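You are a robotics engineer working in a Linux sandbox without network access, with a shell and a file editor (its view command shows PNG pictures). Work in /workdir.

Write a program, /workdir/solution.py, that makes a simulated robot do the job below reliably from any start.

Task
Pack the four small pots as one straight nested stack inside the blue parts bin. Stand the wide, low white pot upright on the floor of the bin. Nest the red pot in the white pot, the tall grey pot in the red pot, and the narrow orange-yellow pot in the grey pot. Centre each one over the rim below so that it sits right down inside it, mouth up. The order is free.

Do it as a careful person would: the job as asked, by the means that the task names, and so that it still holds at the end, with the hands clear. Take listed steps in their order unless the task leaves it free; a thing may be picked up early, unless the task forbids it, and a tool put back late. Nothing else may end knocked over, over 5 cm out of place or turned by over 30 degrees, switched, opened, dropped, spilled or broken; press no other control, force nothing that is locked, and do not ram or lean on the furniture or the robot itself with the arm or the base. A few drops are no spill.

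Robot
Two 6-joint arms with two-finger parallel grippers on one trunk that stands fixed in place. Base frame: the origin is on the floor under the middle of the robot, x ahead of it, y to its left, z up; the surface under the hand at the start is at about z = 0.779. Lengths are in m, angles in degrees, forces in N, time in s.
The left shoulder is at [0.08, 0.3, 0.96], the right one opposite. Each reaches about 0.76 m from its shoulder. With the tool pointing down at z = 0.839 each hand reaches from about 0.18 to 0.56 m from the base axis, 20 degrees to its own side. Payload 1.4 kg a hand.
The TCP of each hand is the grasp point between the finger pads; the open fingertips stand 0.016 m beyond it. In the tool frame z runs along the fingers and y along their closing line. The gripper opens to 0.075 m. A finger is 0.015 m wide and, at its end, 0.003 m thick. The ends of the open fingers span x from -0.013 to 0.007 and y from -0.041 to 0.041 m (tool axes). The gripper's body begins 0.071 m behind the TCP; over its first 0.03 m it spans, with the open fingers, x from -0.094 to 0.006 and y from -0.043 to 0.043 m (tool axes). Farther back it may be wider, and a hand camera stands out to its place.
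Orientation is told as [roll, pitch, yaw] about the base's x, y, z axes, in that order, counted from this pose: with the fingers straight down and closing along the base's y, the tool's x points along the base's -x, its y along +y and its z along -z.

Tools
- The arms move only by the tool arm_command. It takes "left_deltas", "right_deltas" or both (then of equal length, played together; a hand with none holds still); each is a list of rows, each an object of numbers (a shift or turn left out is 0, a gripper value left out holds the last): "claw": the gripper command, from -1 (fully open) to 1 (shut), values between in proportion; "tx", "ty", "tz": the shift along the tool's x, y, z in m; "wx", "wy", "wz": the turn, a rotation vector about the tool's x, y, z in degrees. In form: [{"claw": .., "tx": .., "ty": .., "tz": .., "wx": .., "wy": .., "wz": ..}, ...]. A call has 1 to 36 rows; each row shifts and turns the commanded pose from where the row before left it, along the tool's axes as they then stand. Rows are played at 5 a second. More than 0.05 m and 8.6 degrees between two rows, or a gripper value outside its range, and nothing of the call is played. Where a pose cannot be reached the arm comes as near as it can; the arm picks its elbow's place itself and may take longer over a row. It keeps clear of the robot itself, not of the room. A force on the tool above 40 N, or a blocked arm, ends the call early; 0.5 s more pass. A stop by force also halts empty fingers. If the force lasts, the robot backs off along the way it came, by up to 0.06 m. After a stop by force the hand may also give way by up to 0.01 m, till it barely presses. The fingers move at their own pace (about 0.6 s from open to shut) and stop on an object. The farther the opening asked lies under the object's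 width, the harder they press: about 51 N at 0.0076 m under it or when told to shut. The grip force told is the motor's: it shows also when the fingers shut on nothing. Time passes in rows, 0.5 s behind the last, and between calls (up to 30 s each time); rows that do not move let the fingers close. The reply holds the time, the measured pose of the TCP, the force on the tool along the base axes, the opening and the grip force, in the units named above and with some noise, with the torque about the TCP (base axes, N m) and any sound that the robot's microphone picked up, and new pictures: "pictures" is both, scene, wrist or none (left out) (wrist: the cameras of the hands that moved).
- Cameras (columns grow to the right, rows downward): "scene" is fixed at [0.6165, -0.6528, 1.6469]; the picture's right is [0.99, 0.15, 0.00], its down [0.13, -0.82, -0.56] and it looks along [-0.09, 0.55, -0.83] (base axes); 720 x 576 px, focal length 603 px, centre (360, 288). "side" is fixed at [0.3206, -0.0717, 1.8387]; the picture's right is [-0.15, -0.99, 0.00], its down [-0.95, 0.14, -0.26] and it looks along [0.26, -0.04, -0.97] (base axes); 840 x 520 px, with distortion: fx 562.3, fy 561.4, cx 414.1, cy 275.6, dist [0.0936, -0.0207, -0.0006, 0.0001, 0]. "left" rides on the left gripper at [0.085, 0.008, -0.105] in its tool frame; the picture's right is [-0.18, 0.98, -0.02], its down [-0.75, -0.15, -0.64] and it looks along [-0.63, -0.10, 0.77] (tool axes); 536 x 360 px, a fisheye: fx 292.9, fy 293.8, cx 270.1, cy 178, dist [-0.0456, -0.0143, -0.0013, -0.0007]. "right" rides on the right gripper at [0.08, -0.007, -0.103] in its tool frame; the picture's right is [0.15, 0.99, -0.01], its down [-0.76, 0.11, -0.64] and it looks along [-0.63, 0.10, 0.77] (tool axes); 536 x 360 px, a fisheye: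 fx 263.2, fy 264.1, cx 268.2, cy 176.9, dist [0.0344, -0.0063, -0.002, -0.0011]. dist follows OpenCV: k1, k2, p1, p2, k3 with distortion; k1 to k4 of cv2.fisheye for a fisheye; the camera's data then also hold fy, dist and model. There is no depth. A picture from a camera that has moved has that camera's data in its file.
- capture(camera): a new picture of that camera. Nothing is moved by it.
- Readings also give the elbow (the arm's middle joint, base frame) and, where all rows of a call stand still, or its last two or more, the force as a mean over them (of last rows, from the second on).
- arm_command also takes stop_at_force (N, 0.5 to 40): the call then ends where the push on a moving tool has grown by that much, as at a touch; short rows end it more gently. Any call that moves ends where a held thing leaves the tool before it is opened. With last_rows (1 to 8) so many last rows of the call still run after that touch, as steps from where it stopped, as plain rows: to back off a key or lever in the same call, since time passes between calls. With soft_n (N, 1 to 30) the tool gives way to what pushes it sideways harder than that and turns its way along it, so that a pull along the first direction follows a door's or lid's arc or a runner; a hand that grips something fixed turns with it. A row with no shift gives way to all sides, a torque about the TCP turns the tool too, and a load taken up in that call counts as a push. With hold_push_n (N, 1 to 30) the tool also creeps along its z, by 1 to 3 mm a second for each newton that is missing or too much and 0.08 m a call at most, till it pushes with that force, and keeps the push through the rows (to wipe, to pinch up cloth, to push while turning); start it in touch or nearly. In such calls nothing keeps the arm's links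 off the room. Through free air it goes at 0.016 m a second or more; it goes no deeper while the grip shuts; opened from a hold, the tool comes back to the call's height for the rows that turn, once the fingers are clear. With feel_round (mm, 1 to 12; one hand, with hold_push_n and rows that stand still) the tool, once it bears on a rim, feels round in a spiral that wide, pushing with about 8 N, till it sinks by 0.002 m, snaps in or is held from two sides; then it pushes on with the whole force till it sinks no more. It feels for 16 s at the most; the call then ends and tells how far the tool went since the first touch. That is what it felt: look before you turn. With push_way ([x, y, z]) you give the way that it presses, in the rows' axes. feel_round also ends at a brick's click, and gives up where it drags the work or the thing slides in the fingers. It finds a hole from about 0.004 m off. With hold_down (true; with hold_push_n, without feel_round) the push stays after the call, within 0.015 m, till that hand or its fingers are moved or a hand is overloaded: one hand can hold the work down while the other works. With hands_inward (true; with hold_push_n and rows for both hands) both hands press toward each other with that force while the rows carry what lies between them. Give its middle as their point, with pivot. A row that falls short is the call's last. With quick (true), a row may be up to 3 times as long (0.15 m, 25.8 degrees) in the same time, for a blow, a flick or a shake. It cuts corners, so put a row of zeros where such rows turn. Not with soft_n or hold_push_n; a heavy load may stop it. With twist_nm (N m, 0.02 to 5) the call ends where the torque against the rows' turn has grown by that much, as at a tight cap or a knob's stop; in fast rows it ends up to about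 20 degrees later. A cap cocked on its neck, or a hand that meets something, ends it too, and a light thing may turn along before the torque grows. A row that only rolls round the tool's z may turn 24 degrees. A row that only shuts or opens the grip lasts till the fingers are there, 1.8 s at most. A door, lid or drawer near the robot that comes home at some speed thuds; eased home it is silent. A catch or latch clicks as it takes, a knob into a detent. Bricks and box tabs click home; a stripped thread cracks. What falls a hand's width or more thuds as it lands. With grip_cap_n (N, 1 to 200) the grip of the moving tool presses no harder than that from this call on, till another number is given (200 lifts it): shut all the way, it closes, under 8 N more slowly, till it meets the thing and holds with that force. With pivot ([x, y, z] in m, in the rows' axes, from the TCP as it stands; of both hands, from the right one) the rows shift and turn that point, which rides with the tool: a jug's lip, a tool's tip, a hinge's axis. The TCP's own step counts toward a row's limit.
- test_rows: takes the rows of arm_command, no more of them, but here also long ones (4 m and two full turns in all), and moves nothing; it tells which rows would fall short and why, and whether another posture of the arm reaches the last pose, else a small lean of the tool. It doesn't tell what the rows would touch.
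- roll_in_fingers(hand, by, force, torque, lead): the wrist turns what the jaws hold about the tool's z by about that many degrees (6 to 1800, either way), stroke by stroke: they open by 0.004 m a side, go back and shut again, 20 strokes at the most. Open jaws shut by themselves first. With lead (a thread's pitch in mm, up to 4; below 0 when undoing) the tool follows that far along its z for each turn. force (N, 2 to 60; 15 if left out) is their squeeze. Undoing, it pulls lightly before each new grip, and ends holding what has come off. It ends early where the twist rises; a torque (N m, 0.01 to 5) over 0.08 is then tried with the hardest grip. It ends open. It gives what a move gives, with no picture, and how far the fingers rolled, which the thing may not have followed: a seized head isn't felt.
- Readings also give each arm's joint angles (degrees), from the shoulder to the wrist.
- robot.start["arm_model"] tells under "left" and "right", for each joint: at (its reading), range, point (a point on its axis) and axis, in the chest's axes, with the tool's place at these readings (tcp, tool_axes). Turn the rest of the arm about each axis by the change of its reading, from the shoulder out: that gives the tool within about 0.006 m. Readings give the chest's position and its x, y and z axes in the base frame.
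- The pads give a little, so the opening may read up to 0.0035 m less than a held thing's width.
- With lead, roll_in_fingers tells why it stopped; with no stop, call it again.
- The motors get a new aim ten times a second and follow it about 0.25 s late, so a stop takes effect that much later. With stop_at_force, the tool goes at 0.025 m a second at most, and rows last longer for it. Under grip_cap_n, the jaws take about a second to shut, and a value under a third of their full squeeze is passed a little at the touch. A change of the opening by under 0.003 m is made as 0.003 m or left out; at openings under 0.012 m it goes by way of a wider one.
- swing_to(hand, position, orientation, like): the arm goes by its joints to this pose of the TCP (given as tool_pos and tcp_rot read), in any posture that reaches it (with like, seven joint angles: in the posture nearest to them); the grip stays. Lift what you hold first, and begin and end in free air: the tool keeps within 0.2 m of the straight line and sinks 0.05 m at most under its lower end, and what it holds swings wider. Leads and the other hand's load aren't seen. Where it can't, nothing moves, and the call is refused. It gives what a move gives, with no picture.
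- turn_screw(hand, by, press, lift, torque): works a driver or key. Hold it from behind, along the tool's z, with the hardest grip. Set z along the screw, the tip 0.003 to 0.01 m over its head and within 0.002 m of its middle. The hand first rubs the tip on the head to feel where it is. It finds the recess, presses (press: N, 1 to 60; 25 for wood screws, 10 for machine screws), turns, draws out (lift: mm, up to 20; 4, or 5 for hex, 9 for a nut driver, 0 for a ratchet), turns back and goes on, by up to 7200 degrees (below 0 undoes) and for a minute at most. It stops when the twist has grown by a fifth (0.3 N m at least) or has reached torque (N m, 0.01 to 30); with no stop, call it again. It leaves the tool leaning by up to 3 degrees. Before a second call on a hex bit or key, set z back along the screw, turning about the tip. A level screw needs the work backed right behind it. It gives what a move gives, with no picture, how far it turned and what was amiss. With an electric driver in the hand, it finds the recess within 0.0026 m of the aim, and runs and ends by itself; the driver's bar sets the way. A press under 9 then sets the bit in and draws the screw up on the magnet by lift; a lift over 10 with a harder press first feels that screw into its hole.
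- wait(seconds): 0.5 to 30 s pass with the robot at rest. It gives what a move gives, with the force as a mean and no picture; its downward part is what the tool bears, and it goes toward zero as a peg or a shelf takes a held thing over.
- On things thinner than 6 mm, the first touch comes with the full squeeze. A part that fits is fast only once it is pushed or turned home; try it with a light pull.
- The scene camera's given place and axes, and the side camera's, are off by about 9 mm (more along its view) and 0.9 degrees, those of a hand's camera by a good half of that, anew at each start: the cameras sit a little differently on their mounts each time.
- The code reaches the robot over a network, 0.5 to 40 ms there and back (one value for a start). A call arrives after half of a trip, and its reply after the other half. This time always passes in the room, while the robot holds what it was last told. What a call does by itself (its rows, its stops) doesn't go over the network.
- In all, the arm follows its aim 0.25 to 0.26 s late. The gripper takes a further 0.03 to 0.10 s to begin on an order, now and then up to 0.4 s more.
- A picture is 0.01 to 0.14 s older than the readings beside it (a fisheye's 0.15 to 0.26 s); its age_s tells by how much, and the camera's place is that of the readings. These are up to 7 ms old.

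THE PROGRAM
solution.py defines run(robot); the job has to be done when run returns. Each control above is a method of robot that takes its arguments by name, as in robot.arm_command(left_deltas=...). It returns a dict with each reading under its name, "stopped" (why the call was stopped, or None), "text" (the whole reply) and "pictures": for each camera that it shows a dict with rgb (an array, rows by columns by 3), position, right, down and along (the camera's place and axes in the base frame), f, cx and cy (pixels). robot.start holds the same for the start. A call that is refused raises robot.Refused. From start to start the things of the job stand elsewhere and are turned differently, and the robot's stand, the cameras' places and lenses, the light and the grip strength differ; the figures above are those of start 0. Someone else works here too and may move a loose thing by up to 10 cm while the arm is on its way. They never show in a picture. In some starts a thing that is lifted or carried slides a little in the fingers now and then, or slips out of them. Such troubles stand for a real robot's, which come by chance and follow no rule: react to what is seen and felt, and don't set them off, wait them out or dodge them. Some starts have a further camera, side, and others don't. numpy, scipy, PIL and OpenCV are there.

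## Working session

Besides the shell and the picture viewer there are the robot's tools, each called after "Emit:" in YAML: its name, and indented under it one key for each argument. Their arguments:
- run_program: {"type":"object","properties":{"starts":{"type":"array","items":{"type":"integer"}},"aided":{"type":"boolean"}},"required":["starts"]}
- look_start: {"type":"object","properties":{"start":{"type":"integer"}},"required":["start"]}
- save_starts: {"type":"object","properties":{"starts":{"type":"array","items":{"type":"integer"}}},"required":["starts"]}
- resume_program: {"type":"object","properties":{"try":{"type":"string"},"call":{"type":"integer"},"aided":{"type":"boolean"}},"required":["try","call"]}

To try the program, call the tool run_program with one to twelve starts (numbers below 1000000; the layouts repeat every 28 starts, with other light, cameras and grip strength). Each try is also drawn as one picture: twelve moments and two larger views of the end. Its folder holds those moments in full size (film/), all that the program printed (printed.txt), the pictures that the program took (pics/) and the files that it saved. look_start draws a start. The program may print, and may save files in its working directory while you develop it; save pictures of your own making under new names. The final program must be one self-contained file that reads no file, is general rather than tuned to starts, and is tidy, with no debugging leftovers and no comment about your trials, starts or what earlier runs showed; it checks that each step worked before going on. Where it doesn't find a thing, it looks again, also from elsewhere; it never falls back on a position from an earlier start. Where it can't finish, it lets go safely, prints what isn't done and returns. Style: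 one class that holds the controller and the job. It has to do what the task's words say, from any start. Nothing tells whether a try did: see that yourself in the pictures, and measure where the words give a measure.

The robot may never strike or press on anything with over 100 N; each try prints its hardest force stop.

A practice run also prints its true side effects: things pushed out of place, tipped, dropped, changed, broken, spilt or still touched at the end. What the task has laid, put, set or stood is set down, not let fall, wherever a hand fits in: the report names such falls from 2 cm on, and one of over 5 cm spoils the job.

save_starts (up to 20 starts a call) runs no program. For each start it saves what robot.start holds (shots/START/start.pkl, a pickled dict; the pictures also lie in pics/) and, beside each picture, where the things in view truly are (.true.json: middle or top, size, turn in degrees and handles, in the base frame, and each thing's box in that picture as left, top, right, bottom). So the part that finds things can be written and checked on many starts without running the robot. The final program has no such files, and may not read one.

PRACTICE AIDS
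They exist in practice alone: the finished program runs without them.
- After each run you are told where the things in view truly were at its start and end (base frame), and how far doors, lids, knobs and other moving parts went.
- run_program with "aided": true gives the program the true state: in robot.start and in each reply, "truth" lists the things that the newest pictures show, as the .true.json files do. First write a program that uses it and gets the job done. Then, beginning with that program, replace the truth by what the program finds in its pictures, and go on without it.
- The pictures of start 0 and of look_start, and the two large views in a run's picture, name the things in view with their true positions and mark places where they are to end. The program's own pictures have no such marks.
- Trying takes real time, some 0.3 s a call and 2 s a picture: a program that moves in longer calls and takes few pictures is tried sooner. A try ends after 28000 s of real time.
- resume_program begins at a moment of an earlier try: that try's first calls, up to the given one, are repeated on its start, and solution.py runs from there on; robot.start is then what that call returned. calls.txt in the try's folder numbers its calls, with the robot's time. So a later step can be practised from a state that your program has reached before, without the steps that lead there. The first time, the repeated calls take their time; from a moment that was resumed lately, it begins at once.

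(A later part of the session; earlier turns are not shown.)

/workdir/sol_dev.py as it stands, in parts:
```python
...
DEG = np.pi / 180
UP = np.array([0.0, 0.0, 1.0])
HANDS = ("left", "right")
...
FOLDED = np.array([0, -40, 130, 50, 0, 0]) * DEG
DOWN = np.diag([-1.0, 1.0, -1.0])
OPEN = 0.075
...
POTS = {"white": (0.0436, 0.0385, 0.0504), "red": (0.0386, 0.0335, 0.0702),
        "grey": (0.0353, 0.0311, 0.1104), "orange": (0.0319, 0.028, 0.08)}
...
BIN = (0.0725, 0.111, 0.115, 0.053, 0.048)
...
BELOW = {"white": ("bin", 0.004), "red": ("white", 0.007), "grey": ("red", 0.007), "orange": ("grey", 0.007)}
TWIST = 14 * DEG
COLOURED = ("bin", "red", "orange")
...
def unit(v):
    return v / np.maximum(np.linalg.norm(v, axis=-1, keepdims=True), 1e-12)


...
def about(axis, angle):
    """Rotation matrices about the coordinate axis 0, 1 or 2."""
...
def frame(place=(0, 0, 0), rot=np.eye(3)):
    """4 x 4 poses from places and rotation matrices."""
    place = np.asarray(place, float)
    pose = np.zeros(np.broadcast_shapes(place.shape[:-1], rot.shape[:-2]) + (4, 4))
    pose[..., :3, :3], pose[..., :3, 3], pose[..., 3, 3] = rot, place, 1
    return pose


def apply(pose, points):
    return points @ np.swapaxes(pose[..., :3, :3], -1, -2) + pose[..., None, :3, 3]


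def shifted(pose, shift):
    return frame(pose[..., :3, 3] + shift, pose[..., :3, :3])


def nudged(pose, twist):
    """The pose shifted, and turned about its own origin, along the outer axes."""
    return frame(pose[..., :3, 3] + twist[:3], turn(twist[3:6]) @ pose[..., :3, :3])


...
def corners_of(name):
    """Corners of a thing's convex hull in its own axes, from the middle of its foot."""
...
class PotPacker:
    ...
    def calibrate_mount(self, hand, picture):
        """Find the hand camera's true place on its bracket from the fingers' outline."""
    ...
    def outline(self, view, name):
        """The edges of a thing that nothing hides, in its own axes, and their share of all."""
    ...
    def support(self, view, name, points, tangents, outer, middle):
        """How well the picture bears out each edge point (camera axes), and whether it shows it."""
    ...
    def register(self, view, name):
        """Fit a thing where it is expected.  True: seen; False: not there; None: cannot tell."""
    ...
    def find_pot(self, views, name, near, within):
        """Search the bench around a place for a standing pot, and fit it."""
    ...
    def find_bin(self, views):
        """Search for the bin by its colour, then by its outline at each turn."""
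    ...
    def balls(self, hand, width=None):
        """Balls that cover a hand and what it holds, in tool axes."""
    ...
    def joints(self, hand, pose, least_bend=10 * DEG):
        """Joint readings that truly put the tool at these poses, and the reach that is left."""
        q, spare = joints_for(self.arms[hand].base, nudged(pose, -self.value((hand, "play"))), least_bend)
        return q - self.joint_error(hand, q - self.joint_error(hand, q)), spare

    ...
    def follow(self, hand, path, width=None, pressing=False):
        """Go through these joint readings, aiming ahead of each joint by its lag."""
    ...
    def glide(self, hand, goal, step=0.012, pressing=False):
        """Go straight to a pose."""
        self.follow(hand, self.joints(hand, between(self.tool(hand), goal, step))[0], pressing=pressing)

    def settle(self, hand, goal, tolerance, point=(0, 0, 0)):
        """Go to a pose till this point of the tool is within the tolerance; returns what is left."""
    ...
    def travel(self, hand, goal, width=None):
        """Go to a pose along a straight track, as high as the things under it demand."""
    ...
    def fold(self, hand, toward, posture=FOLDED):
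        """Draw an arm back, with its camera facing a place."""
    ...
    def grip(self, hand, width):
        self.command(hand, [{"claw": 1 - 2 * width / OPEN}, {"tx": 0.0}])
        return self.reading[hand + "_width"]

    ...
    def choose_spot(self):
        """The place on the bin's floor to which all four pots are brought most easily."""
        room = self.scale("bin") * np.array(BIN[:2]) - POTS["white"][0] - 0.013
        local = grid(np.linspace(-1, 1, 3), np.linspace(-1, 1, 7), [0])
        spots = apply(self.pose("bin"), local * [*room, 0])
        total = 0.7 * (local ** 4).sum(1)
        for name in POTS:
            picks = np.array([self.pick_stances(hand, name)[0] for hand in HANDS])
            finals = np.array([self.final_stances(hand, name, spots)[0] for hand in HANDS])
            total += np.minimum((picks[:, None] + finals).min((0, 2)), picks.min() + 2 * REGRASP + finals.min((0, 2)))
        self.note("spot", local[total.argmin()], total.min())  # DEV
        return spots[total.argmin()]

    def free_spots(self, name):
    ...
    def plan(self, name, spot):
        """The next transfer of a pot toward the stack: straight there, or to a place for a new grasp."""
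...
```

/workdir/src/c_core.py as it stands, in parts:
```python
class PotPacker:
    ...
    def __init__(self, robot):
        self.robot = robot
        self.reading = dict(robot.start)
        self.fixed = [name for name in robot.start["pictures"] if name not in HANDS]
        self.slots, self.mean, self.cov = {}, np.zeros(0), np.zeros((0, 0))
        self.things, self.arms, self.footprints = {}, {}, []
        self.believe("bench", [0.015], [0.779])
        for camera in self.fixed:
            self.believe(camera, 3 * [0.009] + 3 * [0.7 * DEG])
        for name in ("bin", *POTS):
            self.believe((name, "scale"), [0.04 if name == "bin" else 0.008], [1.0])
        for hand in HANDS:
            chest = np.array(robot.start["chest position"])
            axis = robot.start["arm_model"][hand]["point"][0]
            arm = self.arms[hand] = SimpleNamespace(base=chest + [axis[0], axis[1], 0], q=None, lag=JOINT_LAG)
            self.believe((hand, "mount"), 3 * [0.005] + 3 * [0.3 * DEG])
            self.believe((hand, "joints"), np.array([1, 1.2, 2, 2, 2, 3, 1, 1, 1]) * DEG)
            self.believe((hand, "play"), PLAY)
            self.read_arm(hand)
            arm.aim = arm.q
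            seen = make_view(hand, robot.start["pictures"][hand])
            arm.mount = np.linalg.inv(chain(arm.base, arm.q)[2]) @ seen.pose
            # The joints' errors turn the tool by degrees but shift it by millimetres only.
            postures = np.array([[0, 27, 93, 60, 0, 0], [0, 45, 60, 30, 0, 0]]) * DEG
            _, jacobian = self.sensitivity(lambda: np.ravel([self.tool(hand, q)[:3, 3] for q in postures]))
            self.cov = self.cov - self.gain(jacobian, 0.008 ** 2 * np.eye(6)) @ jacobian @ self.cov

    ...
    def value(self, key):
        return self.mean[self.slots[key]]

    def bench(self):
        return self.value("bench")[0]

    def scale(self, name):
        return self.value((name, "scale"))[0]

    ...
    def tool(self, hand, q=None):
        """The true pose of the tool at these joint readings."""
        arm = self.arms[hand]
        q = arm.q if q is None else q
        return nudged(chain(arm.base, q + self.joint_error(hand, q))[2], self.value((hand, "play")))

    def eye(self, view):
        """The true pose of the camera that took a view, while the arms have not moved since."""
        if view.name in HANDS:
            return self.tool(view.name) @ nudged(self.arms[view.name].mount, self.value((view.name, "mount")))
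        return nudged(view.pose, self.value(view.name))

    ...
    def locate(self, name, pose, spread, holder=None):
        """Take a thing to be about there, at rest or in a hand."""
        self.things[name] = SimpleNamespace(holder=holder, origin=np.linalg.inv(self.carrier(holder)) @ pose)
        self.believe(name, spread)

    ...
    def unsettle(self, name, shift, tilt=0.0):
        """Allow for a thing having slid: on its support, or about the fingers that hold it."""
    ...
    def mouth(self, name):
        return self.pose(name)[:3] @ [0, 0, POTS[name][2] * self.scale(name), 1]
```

View /workdir/start0/pics/000_scene.png

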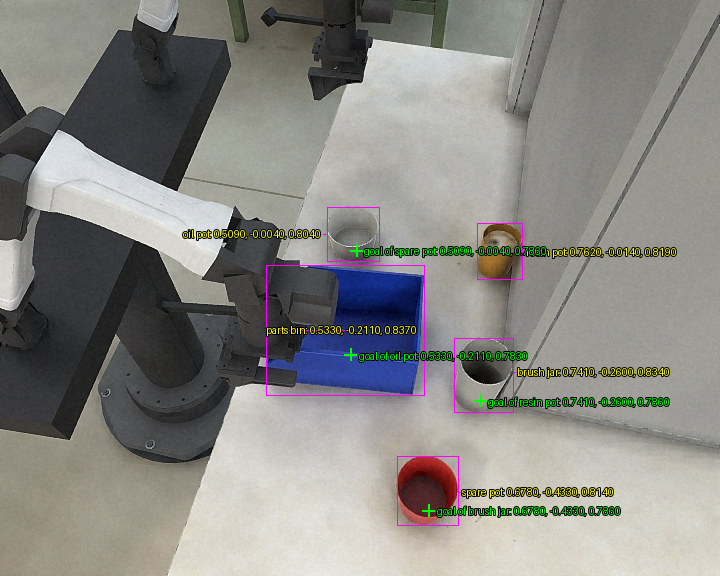

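```bash
cd /workdir && ls runs/009_start35 runs/009_start35/pics | head -30; du -sh runs/*; head -20 runs/009_start35/calls.txt
cat > src/g_job.py <<'EOF'

    # ------------------------------------------------------------ finding the things

    def look(self, *cameras):
        return [self.view(camera, self.robot.capture(camera=camera)["pictures"][camera]) for camera in cameras]

    def confirm(self, views, name):
        """Fit a thing in these views; the fit is kept only if they bear it out."""
        before = self.mean.copy(), self.cov.copy()
        verdicts = [self.register(view, name) for view in views]
        seen = verdicts.count(True) >= max(1, verdicts.count(False))
        if not seen:
            self.mean, self.cov = before
        self.checked(name, views, verdicts)  # DEV
        return seen

    def track(self, views, name):
        """Confirm a thing where it stood on the bench, or else search for it."""
        if name in self.things:
            self.unsettle(name, 0.004)
            if self.confirm(views, name):
                return True
            del self.things[name]
        if name == "bin":
            pose, merit = self.find_bin(views)
        else:
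            foot, merit = self.find_pot(views, name, self.pose("bin")[:3, 3], 0.65)
            pose = frame(foot)
        if merit < 0.15:
            return False
        self.locate(name, pose, [0.012, 0.012, 0, 0, 0, 0.1 * (name == "bin")])
        if not self.confirm(views, name):
            del self.things[name]
            return False
        self.footprints.append(apply(self.pose(name), corners_of(name)))
        return True

    def survey(self):
        """Draw the arms back and find the bin and the loose pots, turning the hands' cameras if need be."""
        missing = [name for name in (*COLOURED, "grey", "white") if name not in self.stack]
        for aside in (0, 0.3, -0.3):
            middle = self.pose("bin")[:3, 3] if "bin" in self.things else np.array([0.6, 0, 0])
            for hand in HANDS:
                self.fold(hand, middle + [0, aside, 0])
            views = self.look(*self.fixed, *HANDS)
            if "bin" not in missing or self.track(views, "bin"):
                missing = [name for name in missing if name != "bin" and not self.track(views, name)]
            if not missing:
                return
        raise RuntimeError("not found: " + ", ".join(missing))

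    def gauge(self, views, name):
        """How high a pot sits over its place in the stack; None if it is not seen there."""
        rest, merits = self.rest(name), []
        heights = np.arange(-0.006, 0.07, 0.002)
        for height in heights:
            self.locate(name, frame(rest + height * UP), np.zeros(6))
            merits.append(0)
            for view in views:
                edges, pose = self.outline(view, name), np.linalg.inv(self.eye(view)) @ self.pose(name)
                if len(edges.points):
                    merit, shown = self.support(view, name, apply(pose, edges.points), edges.tangents @ pose[:3, :3].T,
                                                edges.outer, apply(pose, POTS[name][2] / 2 * UP[None]))
                    merits[-1] += ((merit - 0.15) * shown) @ edges.weights
        self.note("gauge", name, np.round(merits))  # DEV
        self.locate(name, frame(rest + heights[np.argmax(merits)] * UP), [0.002, 0.002, 0.003, DEG, DEG, 0])
        self.confirm(views, name)
        return self.pose(name)[2, 3] - self.rest(name)[2] if max(merits) > 4 else None

    def rest(self, name):
        """Where the foot of a pot belongs."""
        below, floor = BELOW[name]
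        if below == "bin":
            return apply(self.pose("bin"), self.spot[None])[0] + floor * UP
        return np.r_[self.mouth(below)[:2], self.pose(below)[2, 3] + floor]

    # ------------------------------------------------------------ handling the pots

    def holds(self, move):
        width = self.reading[move.hand + "_width"]
        return 0.0007 < width < 0.014 if move.grasp.side else 0.04 < width < 0.07

    def watch(self, move, cameras, target=None):
        """Look again at a held pot and at what it is to stand in."""
        if not self.holds(move):
            raise RuntimeError(f"the {move.name} pot is not in the fingers")
        views = self.look(*cameras)
        self.unsettle(move.name, 0.002, 3 * DEG)
        self.unsettle("bin", 0.0005)
        self.confirm(views, "bin")
        if target:
            self.unsettle(target, 0.0005)
            self.confirm(views, target)
        return self.confirm(views, move.name)

    def pick(self, move):
        """Take a pot, steering by the hand's camera, and lift it a little."""
        name, hand, grasp = move.name, move.hand, move.grasp
        planned, heading = self.pose(name)[:3, 3], frame(rot=about(2, move.take))

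        def over(height):
            return self.pose(name) @ frame(height * UP) @ heading @ grasp.pose

        self.travel(hand, over(0.05), grasp.wide)
        for height, cameras in ((0.026, (hand, *self.fixed)), (0, (hand,))):
            views = self.look(*cameras)
            self.unsettle(name, 0.006)
            if not self.confirm(views, name) or np.linalg.norm(self.pose(name)[:3, 3] - planned) > 0.02:
                raise RuntimeError(f"the {name} pot is no longer where it was")
            if not height:
                self.settle(hand, over(0.026), [0.002, 0.002, 0.004])
            miss = self.settle(hand, over(height), 0.003)
        if np.linalg.norm(miss) > 0.009:
            raise RuntimeError(f"the fingers did not get round the {name} pot")
        held = np.linalg.inv(self.tool(hand)) @ self.pose(name) @ heading
        held[1, 3] = np.linalg.inv(grasp.pose)[1, 3]
        self.grip(hand, 0)
        self.locate(name, self.tool(hand) @ held, np.zeros(6), hand)
        self.unsettle(name, 0.002, 4 * DEG)
        self.glide(hand, shifted(self.tool(hand), 0.018 * UP))
        self.watch(move, (hand, *self.fixed))

    def lead(self, move, foot, twist=0.0):
        """The tool's pose that holds the pot upright with its foot there, and the foot in tool axes."""
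        held = nudged(self.things[move.name].origin, self.value(move.name))
        return frame(foot, about(2, move.leave + twist)) @ np.linalg.inv(held), held[:3, 3]

    def bring(self, move, foot, tolerance):
        goal, point = self.lead(move, foot)
        return self.settle(move.hand, goal, tolerance, point)

    def release(self, move):
        """Open the fingers and draw them up out of the pot."""
        foot = self.pose(move.name)[:3, 3]
        self.grip(move.hand, move.grasp.free)
        level = self.rest(move.name)[2] if move.final else self.bench()
        self.locate(move.name, frame([*foot[:2], level]), [0.004, 0.004, 0, 0, 0, 0])
        self.glide(move.hand, shifted(self.tool(move.hand), 0.035 * UP))

    def stand(self, move):
        """Set the held pot on the bench or on the floor of the bin."""
        def foot():
            return self.rest(move.name) if move.final else np.r_[move.spot[:2], self.bench()]

        heights = (BIN[2] + 0.015, 0.03) if move.final else (0.025,)
        self.travel(move.hand, self.lead(move, foot() + heights[0] * UP)[0])
        for height in heights:
            self.bring(move, foot() + height * UP, 0.006)
            self.watch(move, (move.hand, *self.fixed))
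            self.bring(move, foot() + height * UP, 0.005)
        if self.bring(move, foot() - 0.001 * UP, [0.006, 0.006, 0.003])[2] < -0.01:
            raise RuntimeError(f"the {move.name} pot does not come down")

    def nest(self, move):
        """Centre the held pot over the rim below, and lower it as far as the fingers can follow."""
        name, hand, below = move.name, move.hand, BELOW[move.name][0]
        cameras = (hand, *self.fixed, HANDS[hand == "left"])
        self.travel(hand, self.lead(move, np.r_[self.mouth(below)[:2], self.bench() + BIN[2] + 0.035])[0])
        self.watch(move, cameras, below)
        for _ in range(4):
            self.bring(move, self.mouth(below) + 0.01 * UP, 0.003)
            for _ in range(3):
                self.watch(move, cameras, below)
                off = np.linalg.norm((self.pose(name)[:3, 3] - self.mouth(below))[:2])
                self.bring(move, self.mouth(below) + 0.006 * UP, [0.001, 0.001, 0.003])
                if off < 0.003:
                    break
            self.tell(move, "hover")  # DEV
            self.glide(hand, self.lead(move, self.mouth(below) - 0.014 * UP)[0], 0.004, pressing=True)
            self.tell(move, "enter")  # DEV
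            self.watch(move, cameras[:-1], below)
            self.tell(move, "entered")  # DEV
            if self.pose(name)[2, 3] < self.mouth(below)[2] - 0.006:
                break
        else:
            raise RuntimeError(f"the {name} pot does not enter the {below} pot")
        end = self.rest(name)
        if not move.grasp.side:
            fingers = self.balls(hand, OPEN)[:36]
            lowest = (apply(self.lead(move, end)[0], fingers[:, :3])[:, 2] - fingers[:, 3]).min()
            end[2] += self.mouth(below)[2] + 0.002 - lowest
        if name == "grey":
            self.bring(move, end + 0.05 * UP, 0.004)
            self.bring(move, end + 0.025 * UP, 0.004)
            self.tell(move, "low")  # DEV
            poses = [self.lead(move, end + 0.025 * (1 - part) * UP, TWIST * np.sin(4 * np.pi * part))[0]
                     for part in np.linspace(0, 1, 25)]
            self.follow(hand, self.joints(hand, np.array(poses))[0], pressing=True)
            self.tell(move, "twisted")  # DEV
        self.bring(move, end, [0.004, 0.004, 0.0025])
        self.tell(move, "down")  # DEV

    def inspect(self, move):
        """Look at the stack from close by; returns how high the last pot sits over its place."""
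        hand, top = move.hand, self.rest(move.name)
        way = unit((top - self.arms[hand].base) * [1, 1, 0])
        rot = about(2, np.arctan2(way[1], way[0])) @ about(1, -10 * DEG) @ DOWN
        goal = frame(np.r_[(top - 0.06 * way)[:2], self.bench() + 0.2], rot)
        self.travel(hand, self.tool(hand, self.joints(hand, goal, 40 * DEG)[0]), OPEN)
        views = self.look(*self.fixed, hand, HANDS[hand == "left"])
        self.unsettle("bin", 0.002)
        self.confirm(views, "bin")
        if move.name == "white":
            return 0.0 if self.confirm(views, "white") else None
        self.unsettle(BELOW[move.name][0], 0.003)
        self.confirm(views, BELOW[move.name][0])
        return self.gauge(views, move.name)

    # ------------------------------------------------------------ the job

    def run(self):
        for hand in HANDS:
            self.calibrate_mount(hand, self.robot.start["pictures"][hand])
        for hand in HANDS:
            self.glide(hand, shifted(self.tool(hand), 0.09 * UP), 0.03)
            self.follow(hand, [FOLDED])
        for _ in range(9):
            try:
                self.survey()
                if len(self.stack) == len(POTS):
                    return
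                name = list(POTS)[len(self.stack)]
                if not self.stack:
                    self.spot = self.choose_spot()
                move = self.plan(name, self.rest(name))
                self.pick(move)
                if move.final and self.stack:
                    self.nest(move)
                else:
                    self.stand(move)
                self.release(move)
                if move.final:
                    height = self.inspect(move)
                    self.tell(move, f"RESULT {height}")  # DEV
                    self.stack.append(name)
            except (RuntimeError, self.robot.Refused) as setback:
                print(setback)
                self.note("SETBACK", setback)  # DEV
                for name, thing in list(self.things.items()):
                    if thing.holder:
                        if self.holds(move):
                            return
                        del self.things[name]
EOF
python3 - <<'EOF'
import re
s=open('src/c_core.py').read()
s=s.replace("        self.things, self.arms, self.footprints = {}, {}, []\n","        self.things, self.arms, self.footprints = {}, {}, []\n        self.stack, self.spot = [], np.zeros(3)\n")
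open('src/c_core.py','w').write(s)
s=open('src/f_plan.py').read()
s=s.replace("        return spots[total.argmin()]\n","        return local[total.argmin()] * [*room, 0]\n").replace("The place on the bin's floor to which","The place on the bin's floor, in its axes, to which")
open('src/f_plan.py','w').write(s)
EOF
cat > src/z_dev.py <<'EOF'
    def note(self, *words):  # DEV
        with open("log.txt", "a") as f, np.printoptions(precision=4, suppress=True, linewidth=200): print(self.reading["clock"], *words, file=f)  # DEV
    def checked(self, *a): pass  # DEV
    def tell(self, *a): pass  # DEV
EOF
cat > exp/harness.py <<'EOF'


# ================================================================ dev harness
import pickle, traceback, copy, time
NAMES={'oil pot':'white','spare pot':'red','brush jar':'grey','resin pot':'orange','tote':'tote','parts bin':'bin'}
class Recorder:
    def __init__(s, robot):
        s._r=robot; s.start=dict(robot.start); s.Refused=robot.Refused; s.log=[]; s.T={}; s._t('start',{},robot.start); s.snaps=[]; s.pics=0
        if NOSIDE: s.start['pictures']={k:v for k,v in s.start['pictures'].items() if k!='side'}
    def _t(s,n,k,r):
        for o in r.get('truth') or []: s.T[NAMES.get(o['name'],o['name'])]=o
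        r=dict(r); r['pictures']={c:{a:b for a,b in p.items() if a!='rgb'} for c,p in (r.get('pictures') or {}).items()}; s.log.append((n,k,r))
    def __getattr__(s,n):
        def f(**k):
            r=getattr(s._r,n)(**k); s._t(n,k,r); s.pics+=n=='capture'
            if r.get('heard'): s.p.note('HEARD',r['heard'])
            return r
        return f
class Dev(PotPacker):
    def note(s,*w):
        with open("log.txt","a") as f, np.printoptions(precision=1 if w[0] in('settle',) else 3,suppress=True,linewidth=250): print('#%d'%(len(s.robot.log)-1),*w,file=f)
    def look(s,*c):
        s.robot.snaps.append((len(s.robot.log),c,copy.deepcopy({k:v for k,v in s.__dict__.items() if k not in('robot','reading')}),{k:v for k,v in s.reading.items() if k!='pictures'},copy.deepcopy(s.robot.T)))
        s.note('LOOK',len(s.robot.snaps)-1,c,traceback.extract_stack()[-2].name,traceback.extract_stack()[-3].name); return super().look(*c)
    def centre(s,n): return s.pose(n)[:3]@[0,0,(POTS[n][2] if n in POTS else BIN[2])/2*s.scale(n),1]
    def checked(s,n,views,verdicts):
        o=s.robot.T.get(n); v=' '.join(a.name[:2]+{True:'+',False:'X',None:'.'}[b] for a,b in zip(views,verdicts))
        if o: s.note('  chk',n,v,'err',((s.centre(n)-o['centre'])*1e3).round(1),'tilt %.1f/%s'%(np.arccos(min(1,s.pose(n)[2,2]))/DEG,o['tilt']))
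        else: s.note('  chk',n,v,s.centre(n))
    def tell(s,m,tag):
        n,b,T=m.name,BELOW[m.name][0],s.robot.T; R=s.reading; h=m.hand
        H=lambda k:(POTS[k][2] if k in POTS else BIN[2])/2*UP
        true=['true',((np.array(T[n]['centre'])-H(n)-T[b]['centre']+H(b))*1e3).round(),'tilt',T[n]['tilt'],T[b]['tilt'],'rel',(T[n]['yaw']-T[b]['yaw']+18)%36-18,b,T[b]['centre']] if n in T and b in T else []
        s.note('TELL',tag,n,'est',((s.centre(n)-H(n)-s.centre(b)+H(b))*1e3).round(1) if n in s.things and b in s.things else None,*true,'F',R[h+'_wrist_force'],'w',R[h+'_width'],'q',(s.arms[h].q/DEG).round())
def run(robot):
    r=Recorder(robot); t=time.process_time()
    try: r.p=Dev(r); r.p.run()
    except Exception: print(traceback.format_exc())
    r.p.note('END cpu %.0f pics %d clock %.0f'%(time.process_time()-t,r.pics,r.p.reading['clock']))
    pickle.dump((r.log,r.snaps),open('log.pkl','wb'))
EOF
cat > build.sh <<'EOF'
cat src/[a-z]_*.py > sol_dev.py
( cat sol_dev.py; echo; echo "NOSIDE=${1:-0}"; cat exp/harness.py ) > solution.py
python3 -c "import solution"
EOF
sh build.sh
```

```text
runs/009_start35:
calls.txt
film
film.png
log.pkl
log.txt
pics
printed.txt
snaps.pkl
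solution.py

runs/009_start35/pics:
000_left.json
000_left.png
000_right.json
000_right.png
000_scene.json
000_scene.png
000_side.json
000_side.png
003_left.json
003_left.png
007_right.json
007_right.png
009_left.json
009_left.png
013_left.json
013_left.png
015_left.json
015_left.png
26M	runs/003_start0
41M	runs/004_start0
42M	runs/004_start11
50M	runs/004_start14
49M	runs/004_start8
55M	runs/005_start8
62M	runs/006_start7
72M	runs/007_start7
15M	runs/008_start7
63M	runs/009_start18
62M	runs/009_start35
1 1.9 s arm_command
2 3.9 s arm_command
3 3.9 s capture
4 5.5 s arm_command
5 7.4 s arm_command
6 7.5 s capture
7 10.3 s arm_command
8 10.3 s capture
9 11.7 s arm_command
10 12.8 s arm_command
11 12.8 s capture
12 13.9 s arm_command
13 13.9 s capture
14 15.0 s arm_command
15 17.2 s arm_command
16 18.3 s arm_command
17 19.6 s arm_command
18 19.7 s capture
19 25.2 s wait
20 27.5 s arm_command
```

Emit:
run_program:
  starts: [0,8,18]
  aided: true

```text
start 0: the program ran to its end; ended at 210 s after 183 calls; force stops 0; side effects: none; picture: runs/010_start0/film.png
truly, at the start (base frame, m): oil pot middle [0.509, -0.004, 0.804], turned -132.0 degrees; tote top [0.533, -0.211, 0.783], turned -87.0 degrees; spare pot middle [0.678, -0.433, 0.814], turned 179.0 degrees; brush jar middle [0.741, -0.26, 0.834], turned 27.0 degrees; resin pot middle [0.762, -0.014, 0.819], turned -175.0 degrees; parts bin middle [0.533, -0.211, 0.837], turned -87.0 degrees
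truly, at the end (base frame, m): oil pot middle [0.524, -0.216, 0.808], turned -127.0 degrees; spare pot middle [0.524, -0.216, 0.822], turned -143.0 degrees; brush jar middle [0.522, -0.216, 0.865], turned 14.0 degrees; resin pot middle [0.522, -0.216, 0.87], turned 156.0 degrees; parts bin middle [0.533, -0.211, 0.837], turned -87.0 degrees

start 8: the program ran to its end; ended at 248 s after 209 calls; force stops 6, the hardest at 40 N; side effects: none; picture: runs/010_start8/film.png
truly, at the start (base frame, m): oil pot middle [0.314, 0.113, 0.795], turned -21.0 degrees; tote top [0.498, -0.092, 0.774], turned -30.0 degrees; spare pot middle [0.683, -0.145, 0.805], turned 69.0 degrees; brush jar middle [0.714, 0.07, 0.825], turned 141.0 degrees; resin pot middle [0.518, 0.187, 0.81], turned -28.0 degrees; parts bin middle [0.498, -0.092, 0.826], turned -30.0 degrees
truly, at the end (base frame, m): oil pot middle [0.486, -0.107, 0.799], turned -69.0 degrees; tote top [0.498, -0.092, 0.774], turned -30.0 degrees; spare pot middle [0.486, -0.107, 0.813], turned -12.0 degrees; brush jar middle [0.484, -0.106, 0.857], turned 117.0 degrees; resin pot middle [0.518, 0.187, 0.81], turned -28.0 degrees; parts bin middle [0.498, -0.092, 0.826], turned -30.0 degrees
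stopped in row 5 (left hand): the force on the tool passed its limit at 40 N (the readings are from after the stop); the commanded pose is now the measured one
stopped in row 6 (left hand): the force on the tool passed its limit at 40 N (the readings are from after the stop); the commanded pose is now the measured one
stopped in row 5 (left hand): the force on the tool passed its limit at 40 N (the readings are from after the stop); the commanded pose is now the measured one
stopped in row 4 (left hand): the force on the tool passed its limit at 40 N (the readings are from after the stop); the commanded pose is now the measured one
stopped in row 5 (left hand): the force on the tool passed its limit at 40 N (the readings are from after the stop); the commanded pose is now the measured one
stopped in row 4 (left hand): the force on the tool passed its limit at 40 N (the readings are from after the stop); the commanded pose is now the measured one

start 18: the program ran to its end; ended at 243 s after 214 calls; force stops 0; side effects: none; picture: runs/010_start18/film.png
truly, at the start (base frame, m): oil pot middle [0.633, -0.02, 0.8], turned -171.0 degrees; tote top [0.467, -0.298, 0.779], turned 87.0 degrees; spare pot middle [0.416, -0.539, 0.81], turned 99.0 degrees; brush jar middle [0.588, -0.598, 0.83], turned 74.0 degrees; resin pot middle [0.7, -0.188, 0.815], turned 157.0 degrees; parts bin middle [0.467, -0.298, 0.833], turned 87.0 degrees
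truly, at the end (base frame, m): oil pot middle [0.52, -0.283, 0.804], turned 175.0 degrees; tote top [0.47, -0.286, 0.779], turned 93.0 degrees; spare pot middle [0.52, -0.283, 0.818], turned 160.0 degrees; brush jar middle [0.518, -0.283, 0.861], turned 94.0 degrees; resin pot middle [0.518, -0.282, 0.866], turned 167.0 degrees; parts bin middle [0.47, -0.286, 0.833], turned 93.0 degrees
the red pot is no longer where it was
```

View /workdir/runs/010_start0/film.png

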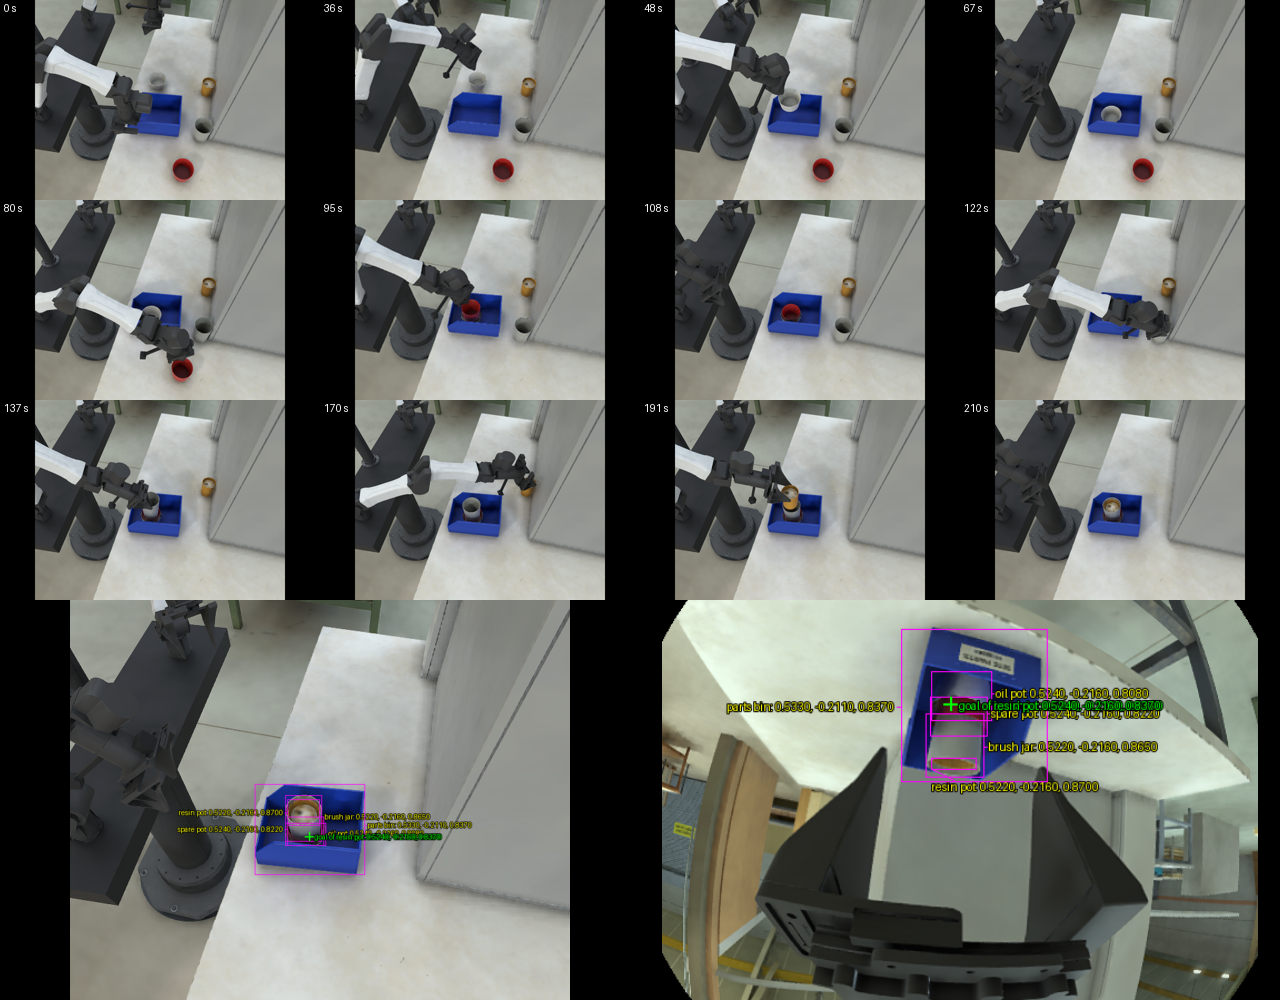

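```bash
cd /workdir; grep -v " fit " runs/010_start0/log.txt | cut -c1-230
```

```text
#6 LOOK 0 ('scene', 'side', 'left', 'right') survey run
#10   chk bin sc+ si+ le+ ri+ err [-1.1  1.3  3.3] tilt 0.0/0
#10 find red [ 0.678 -0.428  0.783] 1.6983159068902864 0.10851381391191722
#10   chk red sc+ si+ le. ri+ err [-1.2  3.8  4.3] tilt 0.0/0
#10 find orange [ 0.758 -0.012  0.783] 1.7208215582874917 0.24608051360138694
#10   chk orange sc+ si+ le+ ri+ err [-2.3 -0.1  3.9] tilt 0.0/0
#10 find grey [ 0.739 -0.257  0.783] 1.4213174333851721 0.7354213978937479
#10   chk grey sc+ si+ leX ri+ err [-1.2  2.7  4.4] tilt 0.0/0
#10 find white [ 0.507 -0.005  0.783] 1.565685163993701 0.4929663142053746
#10   chk white sc+ si+ le+ riX err [ 0.3 -1.9  2.9] tilt 0.0/0
#10 spot [ 0.    -0.333  0.   ] 10.650356883961535
#10 plan white right final tilt 37 side 1 gcost 0.2 pick 0.4 total 0.9 direct 0.9
#11 LOOK 1 ('right', 'scene', 'side') pick run
#14   chk white ri+ sc+ si+ err [-0.  -0.5  3.7] tilt 0.0/0
#14 settle [ -2.7   2.4 -26.8]
#15 settle [-0.4 -0.7 -1.1]
#15 LOOK 2 ('right',) pick run
#16   chk white ri+ err [-0.7 -1.3  3.4] tilt 0.0/0
#16 settle [-0.6 -1.2 -1.8]
#16 settle [ -0.6  -1.2 -27.8]
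#17 settle [ 0.8 -0.4 -0.5]
#19 LOOK 3 ('right', 'scene', 'side') watch pick
#22   chk bin ri. sc+ si+ err [-0.   0.8  2.6] tilt 0.0/0
#22   chk white ri+ sc+ si+ err [-0.3 -1.1  4.1] tilt 1.7/2
#23 settle [3.2 2.2 3.7]
#23 LOOK 4 ('right', 'scene', 'side') watch stand
#26   chk bin ri+ sc+ si+ err [-1.1 -1.1  1.2] tilt 0.0/0
#26   chk white ri+ sc+ si+ err [-2.9 -1.7  1.5] tilt 1.2/2
#26 settle [ 5.2 -3.5  1.1]
#27 settle [1.4 0.5 2.5]
#27 settle [  1.4   0.5 -97.5]
#28 settle [1.1 1.4 2. ]
#28 LOOK 5 ('right', 'scene', 'side') watch stand
#31   chk bin ri+ sc+ si+ err [-3.  -0.7  2. ] tilt 0.0/0
#31   chk white ri+ sc+ si+ err [-0.7 -1.1  2.7] tilt 0.8/1
#31 settle [-4.1 -0.9  1.9]
#31 settle [ -4.1  -0.9 -29.1]
#32 settle [-1.2  0.1 -0.9]
#35 LOOK 6 ('scene', 'side', 'right', 'left') inspect run
#39   chk bin sc+ si+ ri+ le+ err [-2.6 -1.1  2.4] tilt 0.0/0
#39   chk white sc+ si+ ri+ le+ err [-2.8 -0.6  2.9] tilt 0.0/0
#39 TELL RESULT 0.0 white est [-17.1  -0.8   4. ] true [-17.  -1.   3.] tilt 0 0 rel 2.0 bin [0.533, -0.211, 0.837] F [-4.7, 0.2, -2.0] w 0.0748 q [10. 28. 68. 71. -2.  2.]
#41 LOOK 7 ('scene', 'side', 'left', 'right') survey run
#45   chk bin sc+ si+ le+ ri+ err [-1.8 -2.   1.8] tilt 0.0/0
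#45   chk red sc+ si+ le. ri+ err [-2.4 -1.1  2.7] tilt 0.0/0
#45   chk orange sc+ si+ le+ ri+ err [-2.4 -2.2  2.4] tilt 0.0/0
#45   chk grey sc+ si+ le. ri+ err [-2.  -0.7  2.8] tilt 0.0/0
#45 plan red right final tilt 43 side 1 gcost 0.4 pick 0.9 total 1.2 direct 1.2
#46 LOOK 8 ('right', 'scene', 'side') pick run
#49   chk red ri+ sc+ si. err [-3.8 -0.7  3.3] tilt 0.0/0
#49 settle [ -3.5  -2.7 -24.7]
#50 settle [-0.6  0.8  1.9]
#50 LOOK 9 ('right',) pick run
#51   chk red ri+ err [-3.9 -1.5  3.2] tilt 0.0/0
#51 settle [-0.5  0.1  1.4]
#51 settle [ -0.5   0.1 -24.6]
#52 settle [ 0.9  0.3 -2.4]
#54 LOOK 10 ('right', 'scene', 'side') watch pick
#57   chk bin ri+ sc+ si+ err [-3.6 -2.   2.5] tilt 0.0/0
#57   chk red ri+ sc+ si. err [-4.3 -0.9  1.7] tilt 1.4/2
#58 LOOK 11 ('right', 'scene', 'side', 'left') watch nest
#62   chk bin ri+ sc+ si+ le+ err [-3.4 -2.1  2.3] tilt 0.0/0
#62   chk white ri. sc+ si. le+ err [-3.5 -1.6  2.9] tilt 0.0/0
#62   chk red ri+ sc+ si. le+ err [-3.7 -1.   1.1] tilt 1.4/1
#62 settle [ -0.6   3.1 -88.8]
#63 settle [0.3 0.1 0.3]
#63 LOOK 12 ('right', 'scene', 'side', 'left') watch nest
#67   chk bin ri+ sc+ si+ le+ err [-3.5 -2.1  2.8] tilt 0.0/0
#67   chk white ri+ sc+ si. le+ err [-3.7 -1.5  3.5] tilt 0.0/0
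#67   chk red ri+ sc+ si. le+ err [-3.2 -1.2  1.4] tilt 0.8/1
#67 settle [-1.  -0.4 -4.5]
#68 settle [ 1.2 -0.4  0.3]
#69 settle [0.5 0.8 0.9]
#69 TELL hover red est [-0.4 -0.6 55.6] true [-1. -1. 57.] tilt 1 0 rel 11.0 white [0.516, -0.212, 0.808] F [-2.9, 0.8, -0.1] w 0.0048 q [ 10.  15. 112.  14. -21. -26.]
#70 TELL enter red est [-0.6  0.3 38.1] true [-1.  0. 40.] tilt 1 0 rel 11.0 white [0.516, -0.212, 0.808] F [0.1, -0.1, 2.1] w 0.0048 q [ 10.  16. 114.  10. -21. -26.]
#70 LOOK 13 ('right', 'scene', 'side') watch nest
#73   chk bin ri+ sc+ si+ err [-3.6 -2.   2.7] tilt 0.0/0
#73   chk white ri+ sc+ si. err [-4.2 -1.9  3.6] tilt 0.0/0
#73   chk red ri+ sc+ si. err [-1.  -0.7  2. ] tilt 1.1/1
#73 TELL entered red est [ 2.3  1.1 38.6] true [-1.  0. 40.] tilt 1 0 rel 11.0 white [0.516, -0.212, 0.808] F [0.1, -0.1, 2.1] w 0.0048 q [ 10.  16. 114.  10. -21. -26.]
#73 settle [ -2.7  -1.6 -31.6]
#74 settle [-1.4 -1.1 -0.8]
#74 TELL down red est [1.3 0.9 7.8] true [0. 1. 9.] tilt 1 0 rel 11.0 white [0.515, -0.213, 0.808] F [0.6, -0.3, 1.3] w 0.0046 q [ 10.  20. 117.   5. -20. -25.]
#77 LOOK 14 ('scene', 'side', 'right', 'left') inspect run
#81   chk bin sc+ si+ ri+ le+ err [-3.2 -1.9  3.1] tilt 0.0/0
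#81   chk white sc+ si+ ri+ le+ err [-2.8 -1.3  3.6] tilt 0.0/0
#81 gauge red [ 95.  97.  95.  84.  71.  55.  42.  34.  29.  25.  22.  20.  15.  14.  10.   5.   0.   0.   2.   0.  -0.  -0.  -3.  -7.  -9. -11. -12. -17. -20. -21. -22. -25. -30. -36. -44. -55. -62. -62. -61.]
#81   chk red sc+ si. ri+ le. err [-3.  -1.3  4.1] tilt 0.8/0
#81 TELL RESULT -0.0023816566874473866 red est [-0.6 -0.5  4.7] true [0. 0. 4.] tilt 0 0 rel 11.0 white [0.515, -0.213, 0.808] F [-5.7, -0.4, -3.3] w 0.075 q [10. 29. 66. 73. -2.  1.]
#82 LOOK 15 ('scene', 'side', 'left', 'right') survey run
#86   chk bin sc+ si+ le+ ri+ err [-3.4 -1.8  3.2] tilt 0.0/0
#86   chk orange sc+ si+ le+ ri+ err [-3.3 -2.3  3.5] tilt 0.0/0
#86   chk grey sc+ si+ le. ri+ err [-3.4 -1.   3.9] tilt 0.0/0
#86 plan grey right final tilt 61 side -1 gcost 1.5 pick 2.3 total 2.5 direct 2.5
#87 LOOK 16 ('right', 'scene', 'side') pick run
#90   chk grey ri+ sc+ si+ err [-4.3 -1.8  4. ] tilt 0.0/0
#90 settle [ -2.8  -3.2 -28.4]
#91 settle [ 0.2 -0.7  1.2]
#91 LOOK 17 ('right',) pick run
#92   chk grey ri+ err [-5.6 -2.4  4.1] tilt 0.0/0
#92 settle [-1.1 -1.3  2.1]
#92 settle [ -1.1  -1.3 -23.9]
#93 settle [ 0.7  1.3 -0.7]
#95 LOOK 18 ('right', 'scene', 'side') watch pick
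#98   chk bin ri. sc+ si+ err [-4.  -2.   3.2] tilt 0.0/0
#98   chk grey ri+ sc+ si+ err [-5.7 -2.7  3.8] tilt 0.6/1
#99 LOOK 19 ('right', 'scene', 'side', 'left') watch nest
#103   chk bin ri. sc+ si+ le+ err [-4.  -1.9  3.3] tilt 0.0/0
#103   chk red ri. sc+ si+ le. err [-3.5 -1.3  4.3] tilt 0.8/0
#103   chk grey ri+ sc+ si+ le+ err [-4.7 -1.9  2.1] tilt 0.8/1
#103 settle [  2.    1.8 -57.3]
#104 settle [ 1.5 -0.2  4. ]
#105 settle [-1.8 -0.1 -0.5]
#105 LOOK 20 ('right', 'scene', 'side', 'left') watch nest
#109   chk bin ri+ sc+ si+ le+ err [-4.1 -2.1  3.3] tilt 0.0/0
#109   chk red ri. sc+ si+ le+ err [-3.7 -1.6  4.3] tilt 1.0/0
#109   chk grey ri+ sc+ si+ le+ err [-5.2 -1.2  1.5] tilt 0.7/1
#109 settle [-2.  -2.5 -3.6]
#110 settle [ 0.  -0.2 -0.3]
#110 LOOK 21 ('right', 'scene', 'side', 'left') watch nest
#114   chk bin ri+ sc+ si+ le+ err [-4.1 -2.   3.4] tilt 0.0/0
#114   chk red ri. sc+ si+ le+ err [-3.8 -1.7  4.3] tilt 1.1/0
#114   chk grey ri+ sc+ si+ le+ err [-4.4 -1.5  1.5] tilt 0.2/0
#114 settle [-0.7 -0.5 -0.6]
#114 TELL hover grey est [ 0.4  1.2 77.1] true [ 1.  1. 80.] tilt 0 0 rel -11.0 red [0.515, -0.213, 0.822] F [2.1, 0.7, 0.6] w 0.0078 q [  8.   3. 123.  -7.   4.   8.]
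#115 TELL enter grey est [-1.6  0.6 54.5] true [ 0.  0. 58.] tilt 1 0 rel -11.0 red [0.515, -0.213, 0.822] F [0.0, 0.5, 1.2] w 0.0078 q [  8.   5. 126. -12.   4.   8.]
#115 LOOK 22 ('right', 'scene', 'side') watch nest
#118   chk bin ri+ sc+ si+ err [-4.2 -1.8  3.5] tilt 0.0/0
#118   chk red ri. sc+ si+ err [-4.  -1.6  4.4] tilt 1.3/0
#118   chk grey ri+ sc+ si+ err [-5.  -1.2  1.5] tilt 0.4/1
#118 TELL entered grey est [-0.9  0.5 55.1] true [ 0.  0. 58.] tilt 1 0 rel -11.0 red [0.515, -0.213, 0.822] F [0.0, 0.5, 1.2] w 0.0078 q [  8.   5. 126. -12.   4.   8.]
#118 settle [ 0.8 -0.1  2.1]
#118 settle [  0.8  -0.1 -22.9]
#119 settle [ 1.4 -0.4  0.9]
#119 TELL low grey est [-1.4  0.9 31.3] true [ 0.  0. 34.] tilt 1 0 rel -12.0 red [0.515, -0.213, 0.822] F [-0.2, -0.9, 2.0] w 0.0078 q [  8.   7. 129. -18.   4.   8.]
#120 TELL twisted grey est [ 9.6  3.3 20.6] true [-2.  0. 22.] tilt 3 3 rel 13.0 red [0.529, -0.209, 0.824] F [-1.6, 0.5, 3.7] w 0.0078 q [  8.  10. 131. -26.   4.   8.]
#120 settle [-12.5  -3.2 -13.4]
#121 settle [-12.3  -2.8 -13.3]
#122 settle [-12.   -3.  -12.7]
#123 settle [-11.9  -2.4 -12.4]
#124 settle [-11.6  -2.3 -11.9]
#125 TELL down grey est [ 9.   2.3 18.6] true [-2. -1. 23.] tilt 2 2 rel 13.0 red [0.529, -0.209, 0.823] F [-1.7, -0.7, 5.2] w 0.0076 q [  8.  11. 131. -26.   4.   8.]
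#128 LOOK 23 ('scene', 'side', 'right', 'left') inspect run
#132   chk bin sc+ si+ ri+ le+ err [-4.1 -1.6  3.6] tilt 0.0/0
#132   chk red sc. si. riX le. err [-12.9   1.4   4.5] tilt 1.3/0
#132 gauge grey [30. 35. 38. 41. 45. 48. 50. 54. 60. 71. 80. 84. 74. 54. 36. 26. 20. 17. 15. 13.  8.  2.  3.  4.  6.  9. 13. 17. 20. 22. 24. 21. 19. 19. 18. 19. 22. 25. 18.]
#132   chk grey sc+ si. ri+ le+ err [-7.3 -0.4  4.4] tilt 1.9/2
#132 TELL RESULT 0.015608841240203786 grey est [ 5.3 -2.9 22.8] true [-2.  0. 23.] tilt 2 0 rel 14.0 red [0.524, -0.216, 0.822] F [0.1, 0.2, -0.3] w 0.075 q [10. 31. 66. 73. -2.  1.]
#133 LOOK 24 ('scene', 'side', 'left', 'right') survey run
#137   chk bin sc+ si+ le+ ri+ err [-5.8 -0.8  3.6] tilt 0.0/0
#137   chk orange sc+ si+ le+ ri+ err [-6.6 -1.2  4. ] tilt 0.0/0
#137 plan orange right final tilt 76 side 0 gcost 3.6 pick 5.1 total 5.2 direct 5.2
#138 LOOK 25 ('right', 'scene', 'side') pick run
#141   chk orange ri+ sc+ si. err [-7.4 -0.7  4. ] tilt 0.0/0
#141 settle [ -3.5   4.8 -19.1]
#142 settle [0.6 0.3 6.8]
#143 settle [ 0.3 -0.7  3.8]
#144 settle [-0.2  0.3  4.1]
#145 settle [ 0.6 -0.2  2.3]
#145 LOOK 26 ('right',) pick run
#146   chk orange ri+ err [-7.4 -0.9  4.1] tilt 0.0/0
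#146 settle [ 0.6 -0.5  3.6]
#146 settle [  0.6  -0.5 -22.4]
#147 settle [ 0.9 -0.   1.3]
#149 LOOK 27 ('right', 'scene', 'side') watch pick
#152   chk bin ri. sc+ si+ err [-5.9 -0.9  3.6] tilt 0.0/0
#152   chk orange ri+ sc+ si. err [-6.9 -1.2  5.6] tilt 1.3/1
#153 LOOK 28 ('right', 'scene', 'side', 'left') watch nest
#157   chk bin ri. sc+ si+ le+ err [-5.8 -0.7  3.5] tilt 0.0/0
#157   chk grey ri. sc+ si. le+ err [-7.  -0.7  4.1] tilt 2.0/2
#157   chk orange ri+ sc+ si+ le+ err [-5.8 -1.5  3.7] tilt 1.0/2
#157 settle [ 0.5 -4.7  1.7]
#158 settle [ 0.1 -0.9 -3.3]
#159 settle [1.8 0.7 6.2]
#160 settle [ 2.6  0.2 -0.9]
#160 LOOK 29 ('right', 'scene', 'side', 'left') watch nest
#164   chk bin ri. sc+ si+ le+ err [-5.9 -0.7  3.4] tilt 0.0/0
#164   chk grey ri. sc+ si. le+ err [-6.8 -0.8  4. ] tilt 2.1/2
#164   chk orange ri+ sc+ si. le+ err [-6.6 -1.1  3.2] tilt 0.3/1
#164 settle [ 2.6  1.  -3.9]
#165 settle [-1.4  1.2 -0.4]
#166 settle [-0.6 -0.7 -0.2]
#166 TELL hover orange est [ -1.6   0.5 116.7] true [ -2.   1. 118.] tilt 1 2 rel 10.0 grey [0.522, -0.216, 0.865] F [-1.9, -0.5, -1.5] w 0.0649 q [ 12.  -3. 133. -26.   4.   3.]
#167 TELL enter orange est [-2.9 -0.1 94.4] true [-3.  0. 96.] tilt 2 2 rel 9.0 grey [0.522, -0.216, 0.865] F [-0.7, -0.4, 1.1] w 0.0649 q [ 12.  -0. 135. -30.   5.   3.]
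#167 LOOK 30 ('right', 'scene', 'side') watch nest
#170   chk bin ri+ sc+ si+ err [-5.9 -0.6  3.5] tilt 0.0/0
#170   chk grey ri+ sc+ si. err [-6.5 -0.6  3.1] tilt 2.1/2
#170   chk orange ri+ sc+ si. err [-6.6 -1.4  2.6] tilt 0.2/2
#170 TELL entered orange est [-3.2 -0.8 95.6] true [-3.  0. 96.] tilt 2 2 rel 9.0 grey [0.522, -0.216, 0.865] F [-0.7, -0.4, 1.1] w 0.0649 q [ 12.  -0. 135. -30.   5.   3.]
#170 settle [  1.3   0.4 -48. ]
#171 settle [-1.  -0.2 -1.7]
#171 TELL down orange est [-1.  -0.2 49.4] true [ 0.  0. 51.] tilt 1 1 rel 9.0 grey [0.522, -0.216, 0.865] F [0.6, 0.4, 2.6] w 0.0649 q [ 12.   8. 140. -44.   5.   3.]
#174 LOOK 31 ('scene', 'side', 'right', 'left') inspect run
#178   chk bin sc+ si+ ri+ le+ err [-5.7 -0.8  3.7] tilt 0.0/0
#178   chk grey sc+ si. ri+ le+ err [-5.   0.   3.2] tilt 2.1/1
#178 gauge orange [ -7. -11. -11.  -8.   2.   6.   9.  13.  24.  31.  30.  21.  12.   8.   8.   5.   4.  -2.  -4.  -6. -13. -18. -23. -27. -28. -29. -27. -24. -20. -14.  -9.  -9.  -9. -12. -14. -12. -13. -14. -17.]
#178   chk orange sc+ si. ri+ le. err [-6.7 -0.7  2.2] tilt 1.1/1
#178 TELL RESULT 0.012579354490628192 orange est [-1.6 -1.1 19.2] true [ 0.  0. 20.] tilt 1 1 rel -2.0 grey [0.522, -0.216, 0.865] F [-4.1, -0.8, -1.3] w 0.075 q [10. 30. 64. 74. -2.  2.]
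#179 LOOK 32 ('scene', 'side', 'left', 'right') survey run
#183   chk bin sc+ si+ le+ ri+ err [-5.7 -0.7  3.5] tilt 0.0/0
#183 END cpu 49 pics 107 clock 210
```

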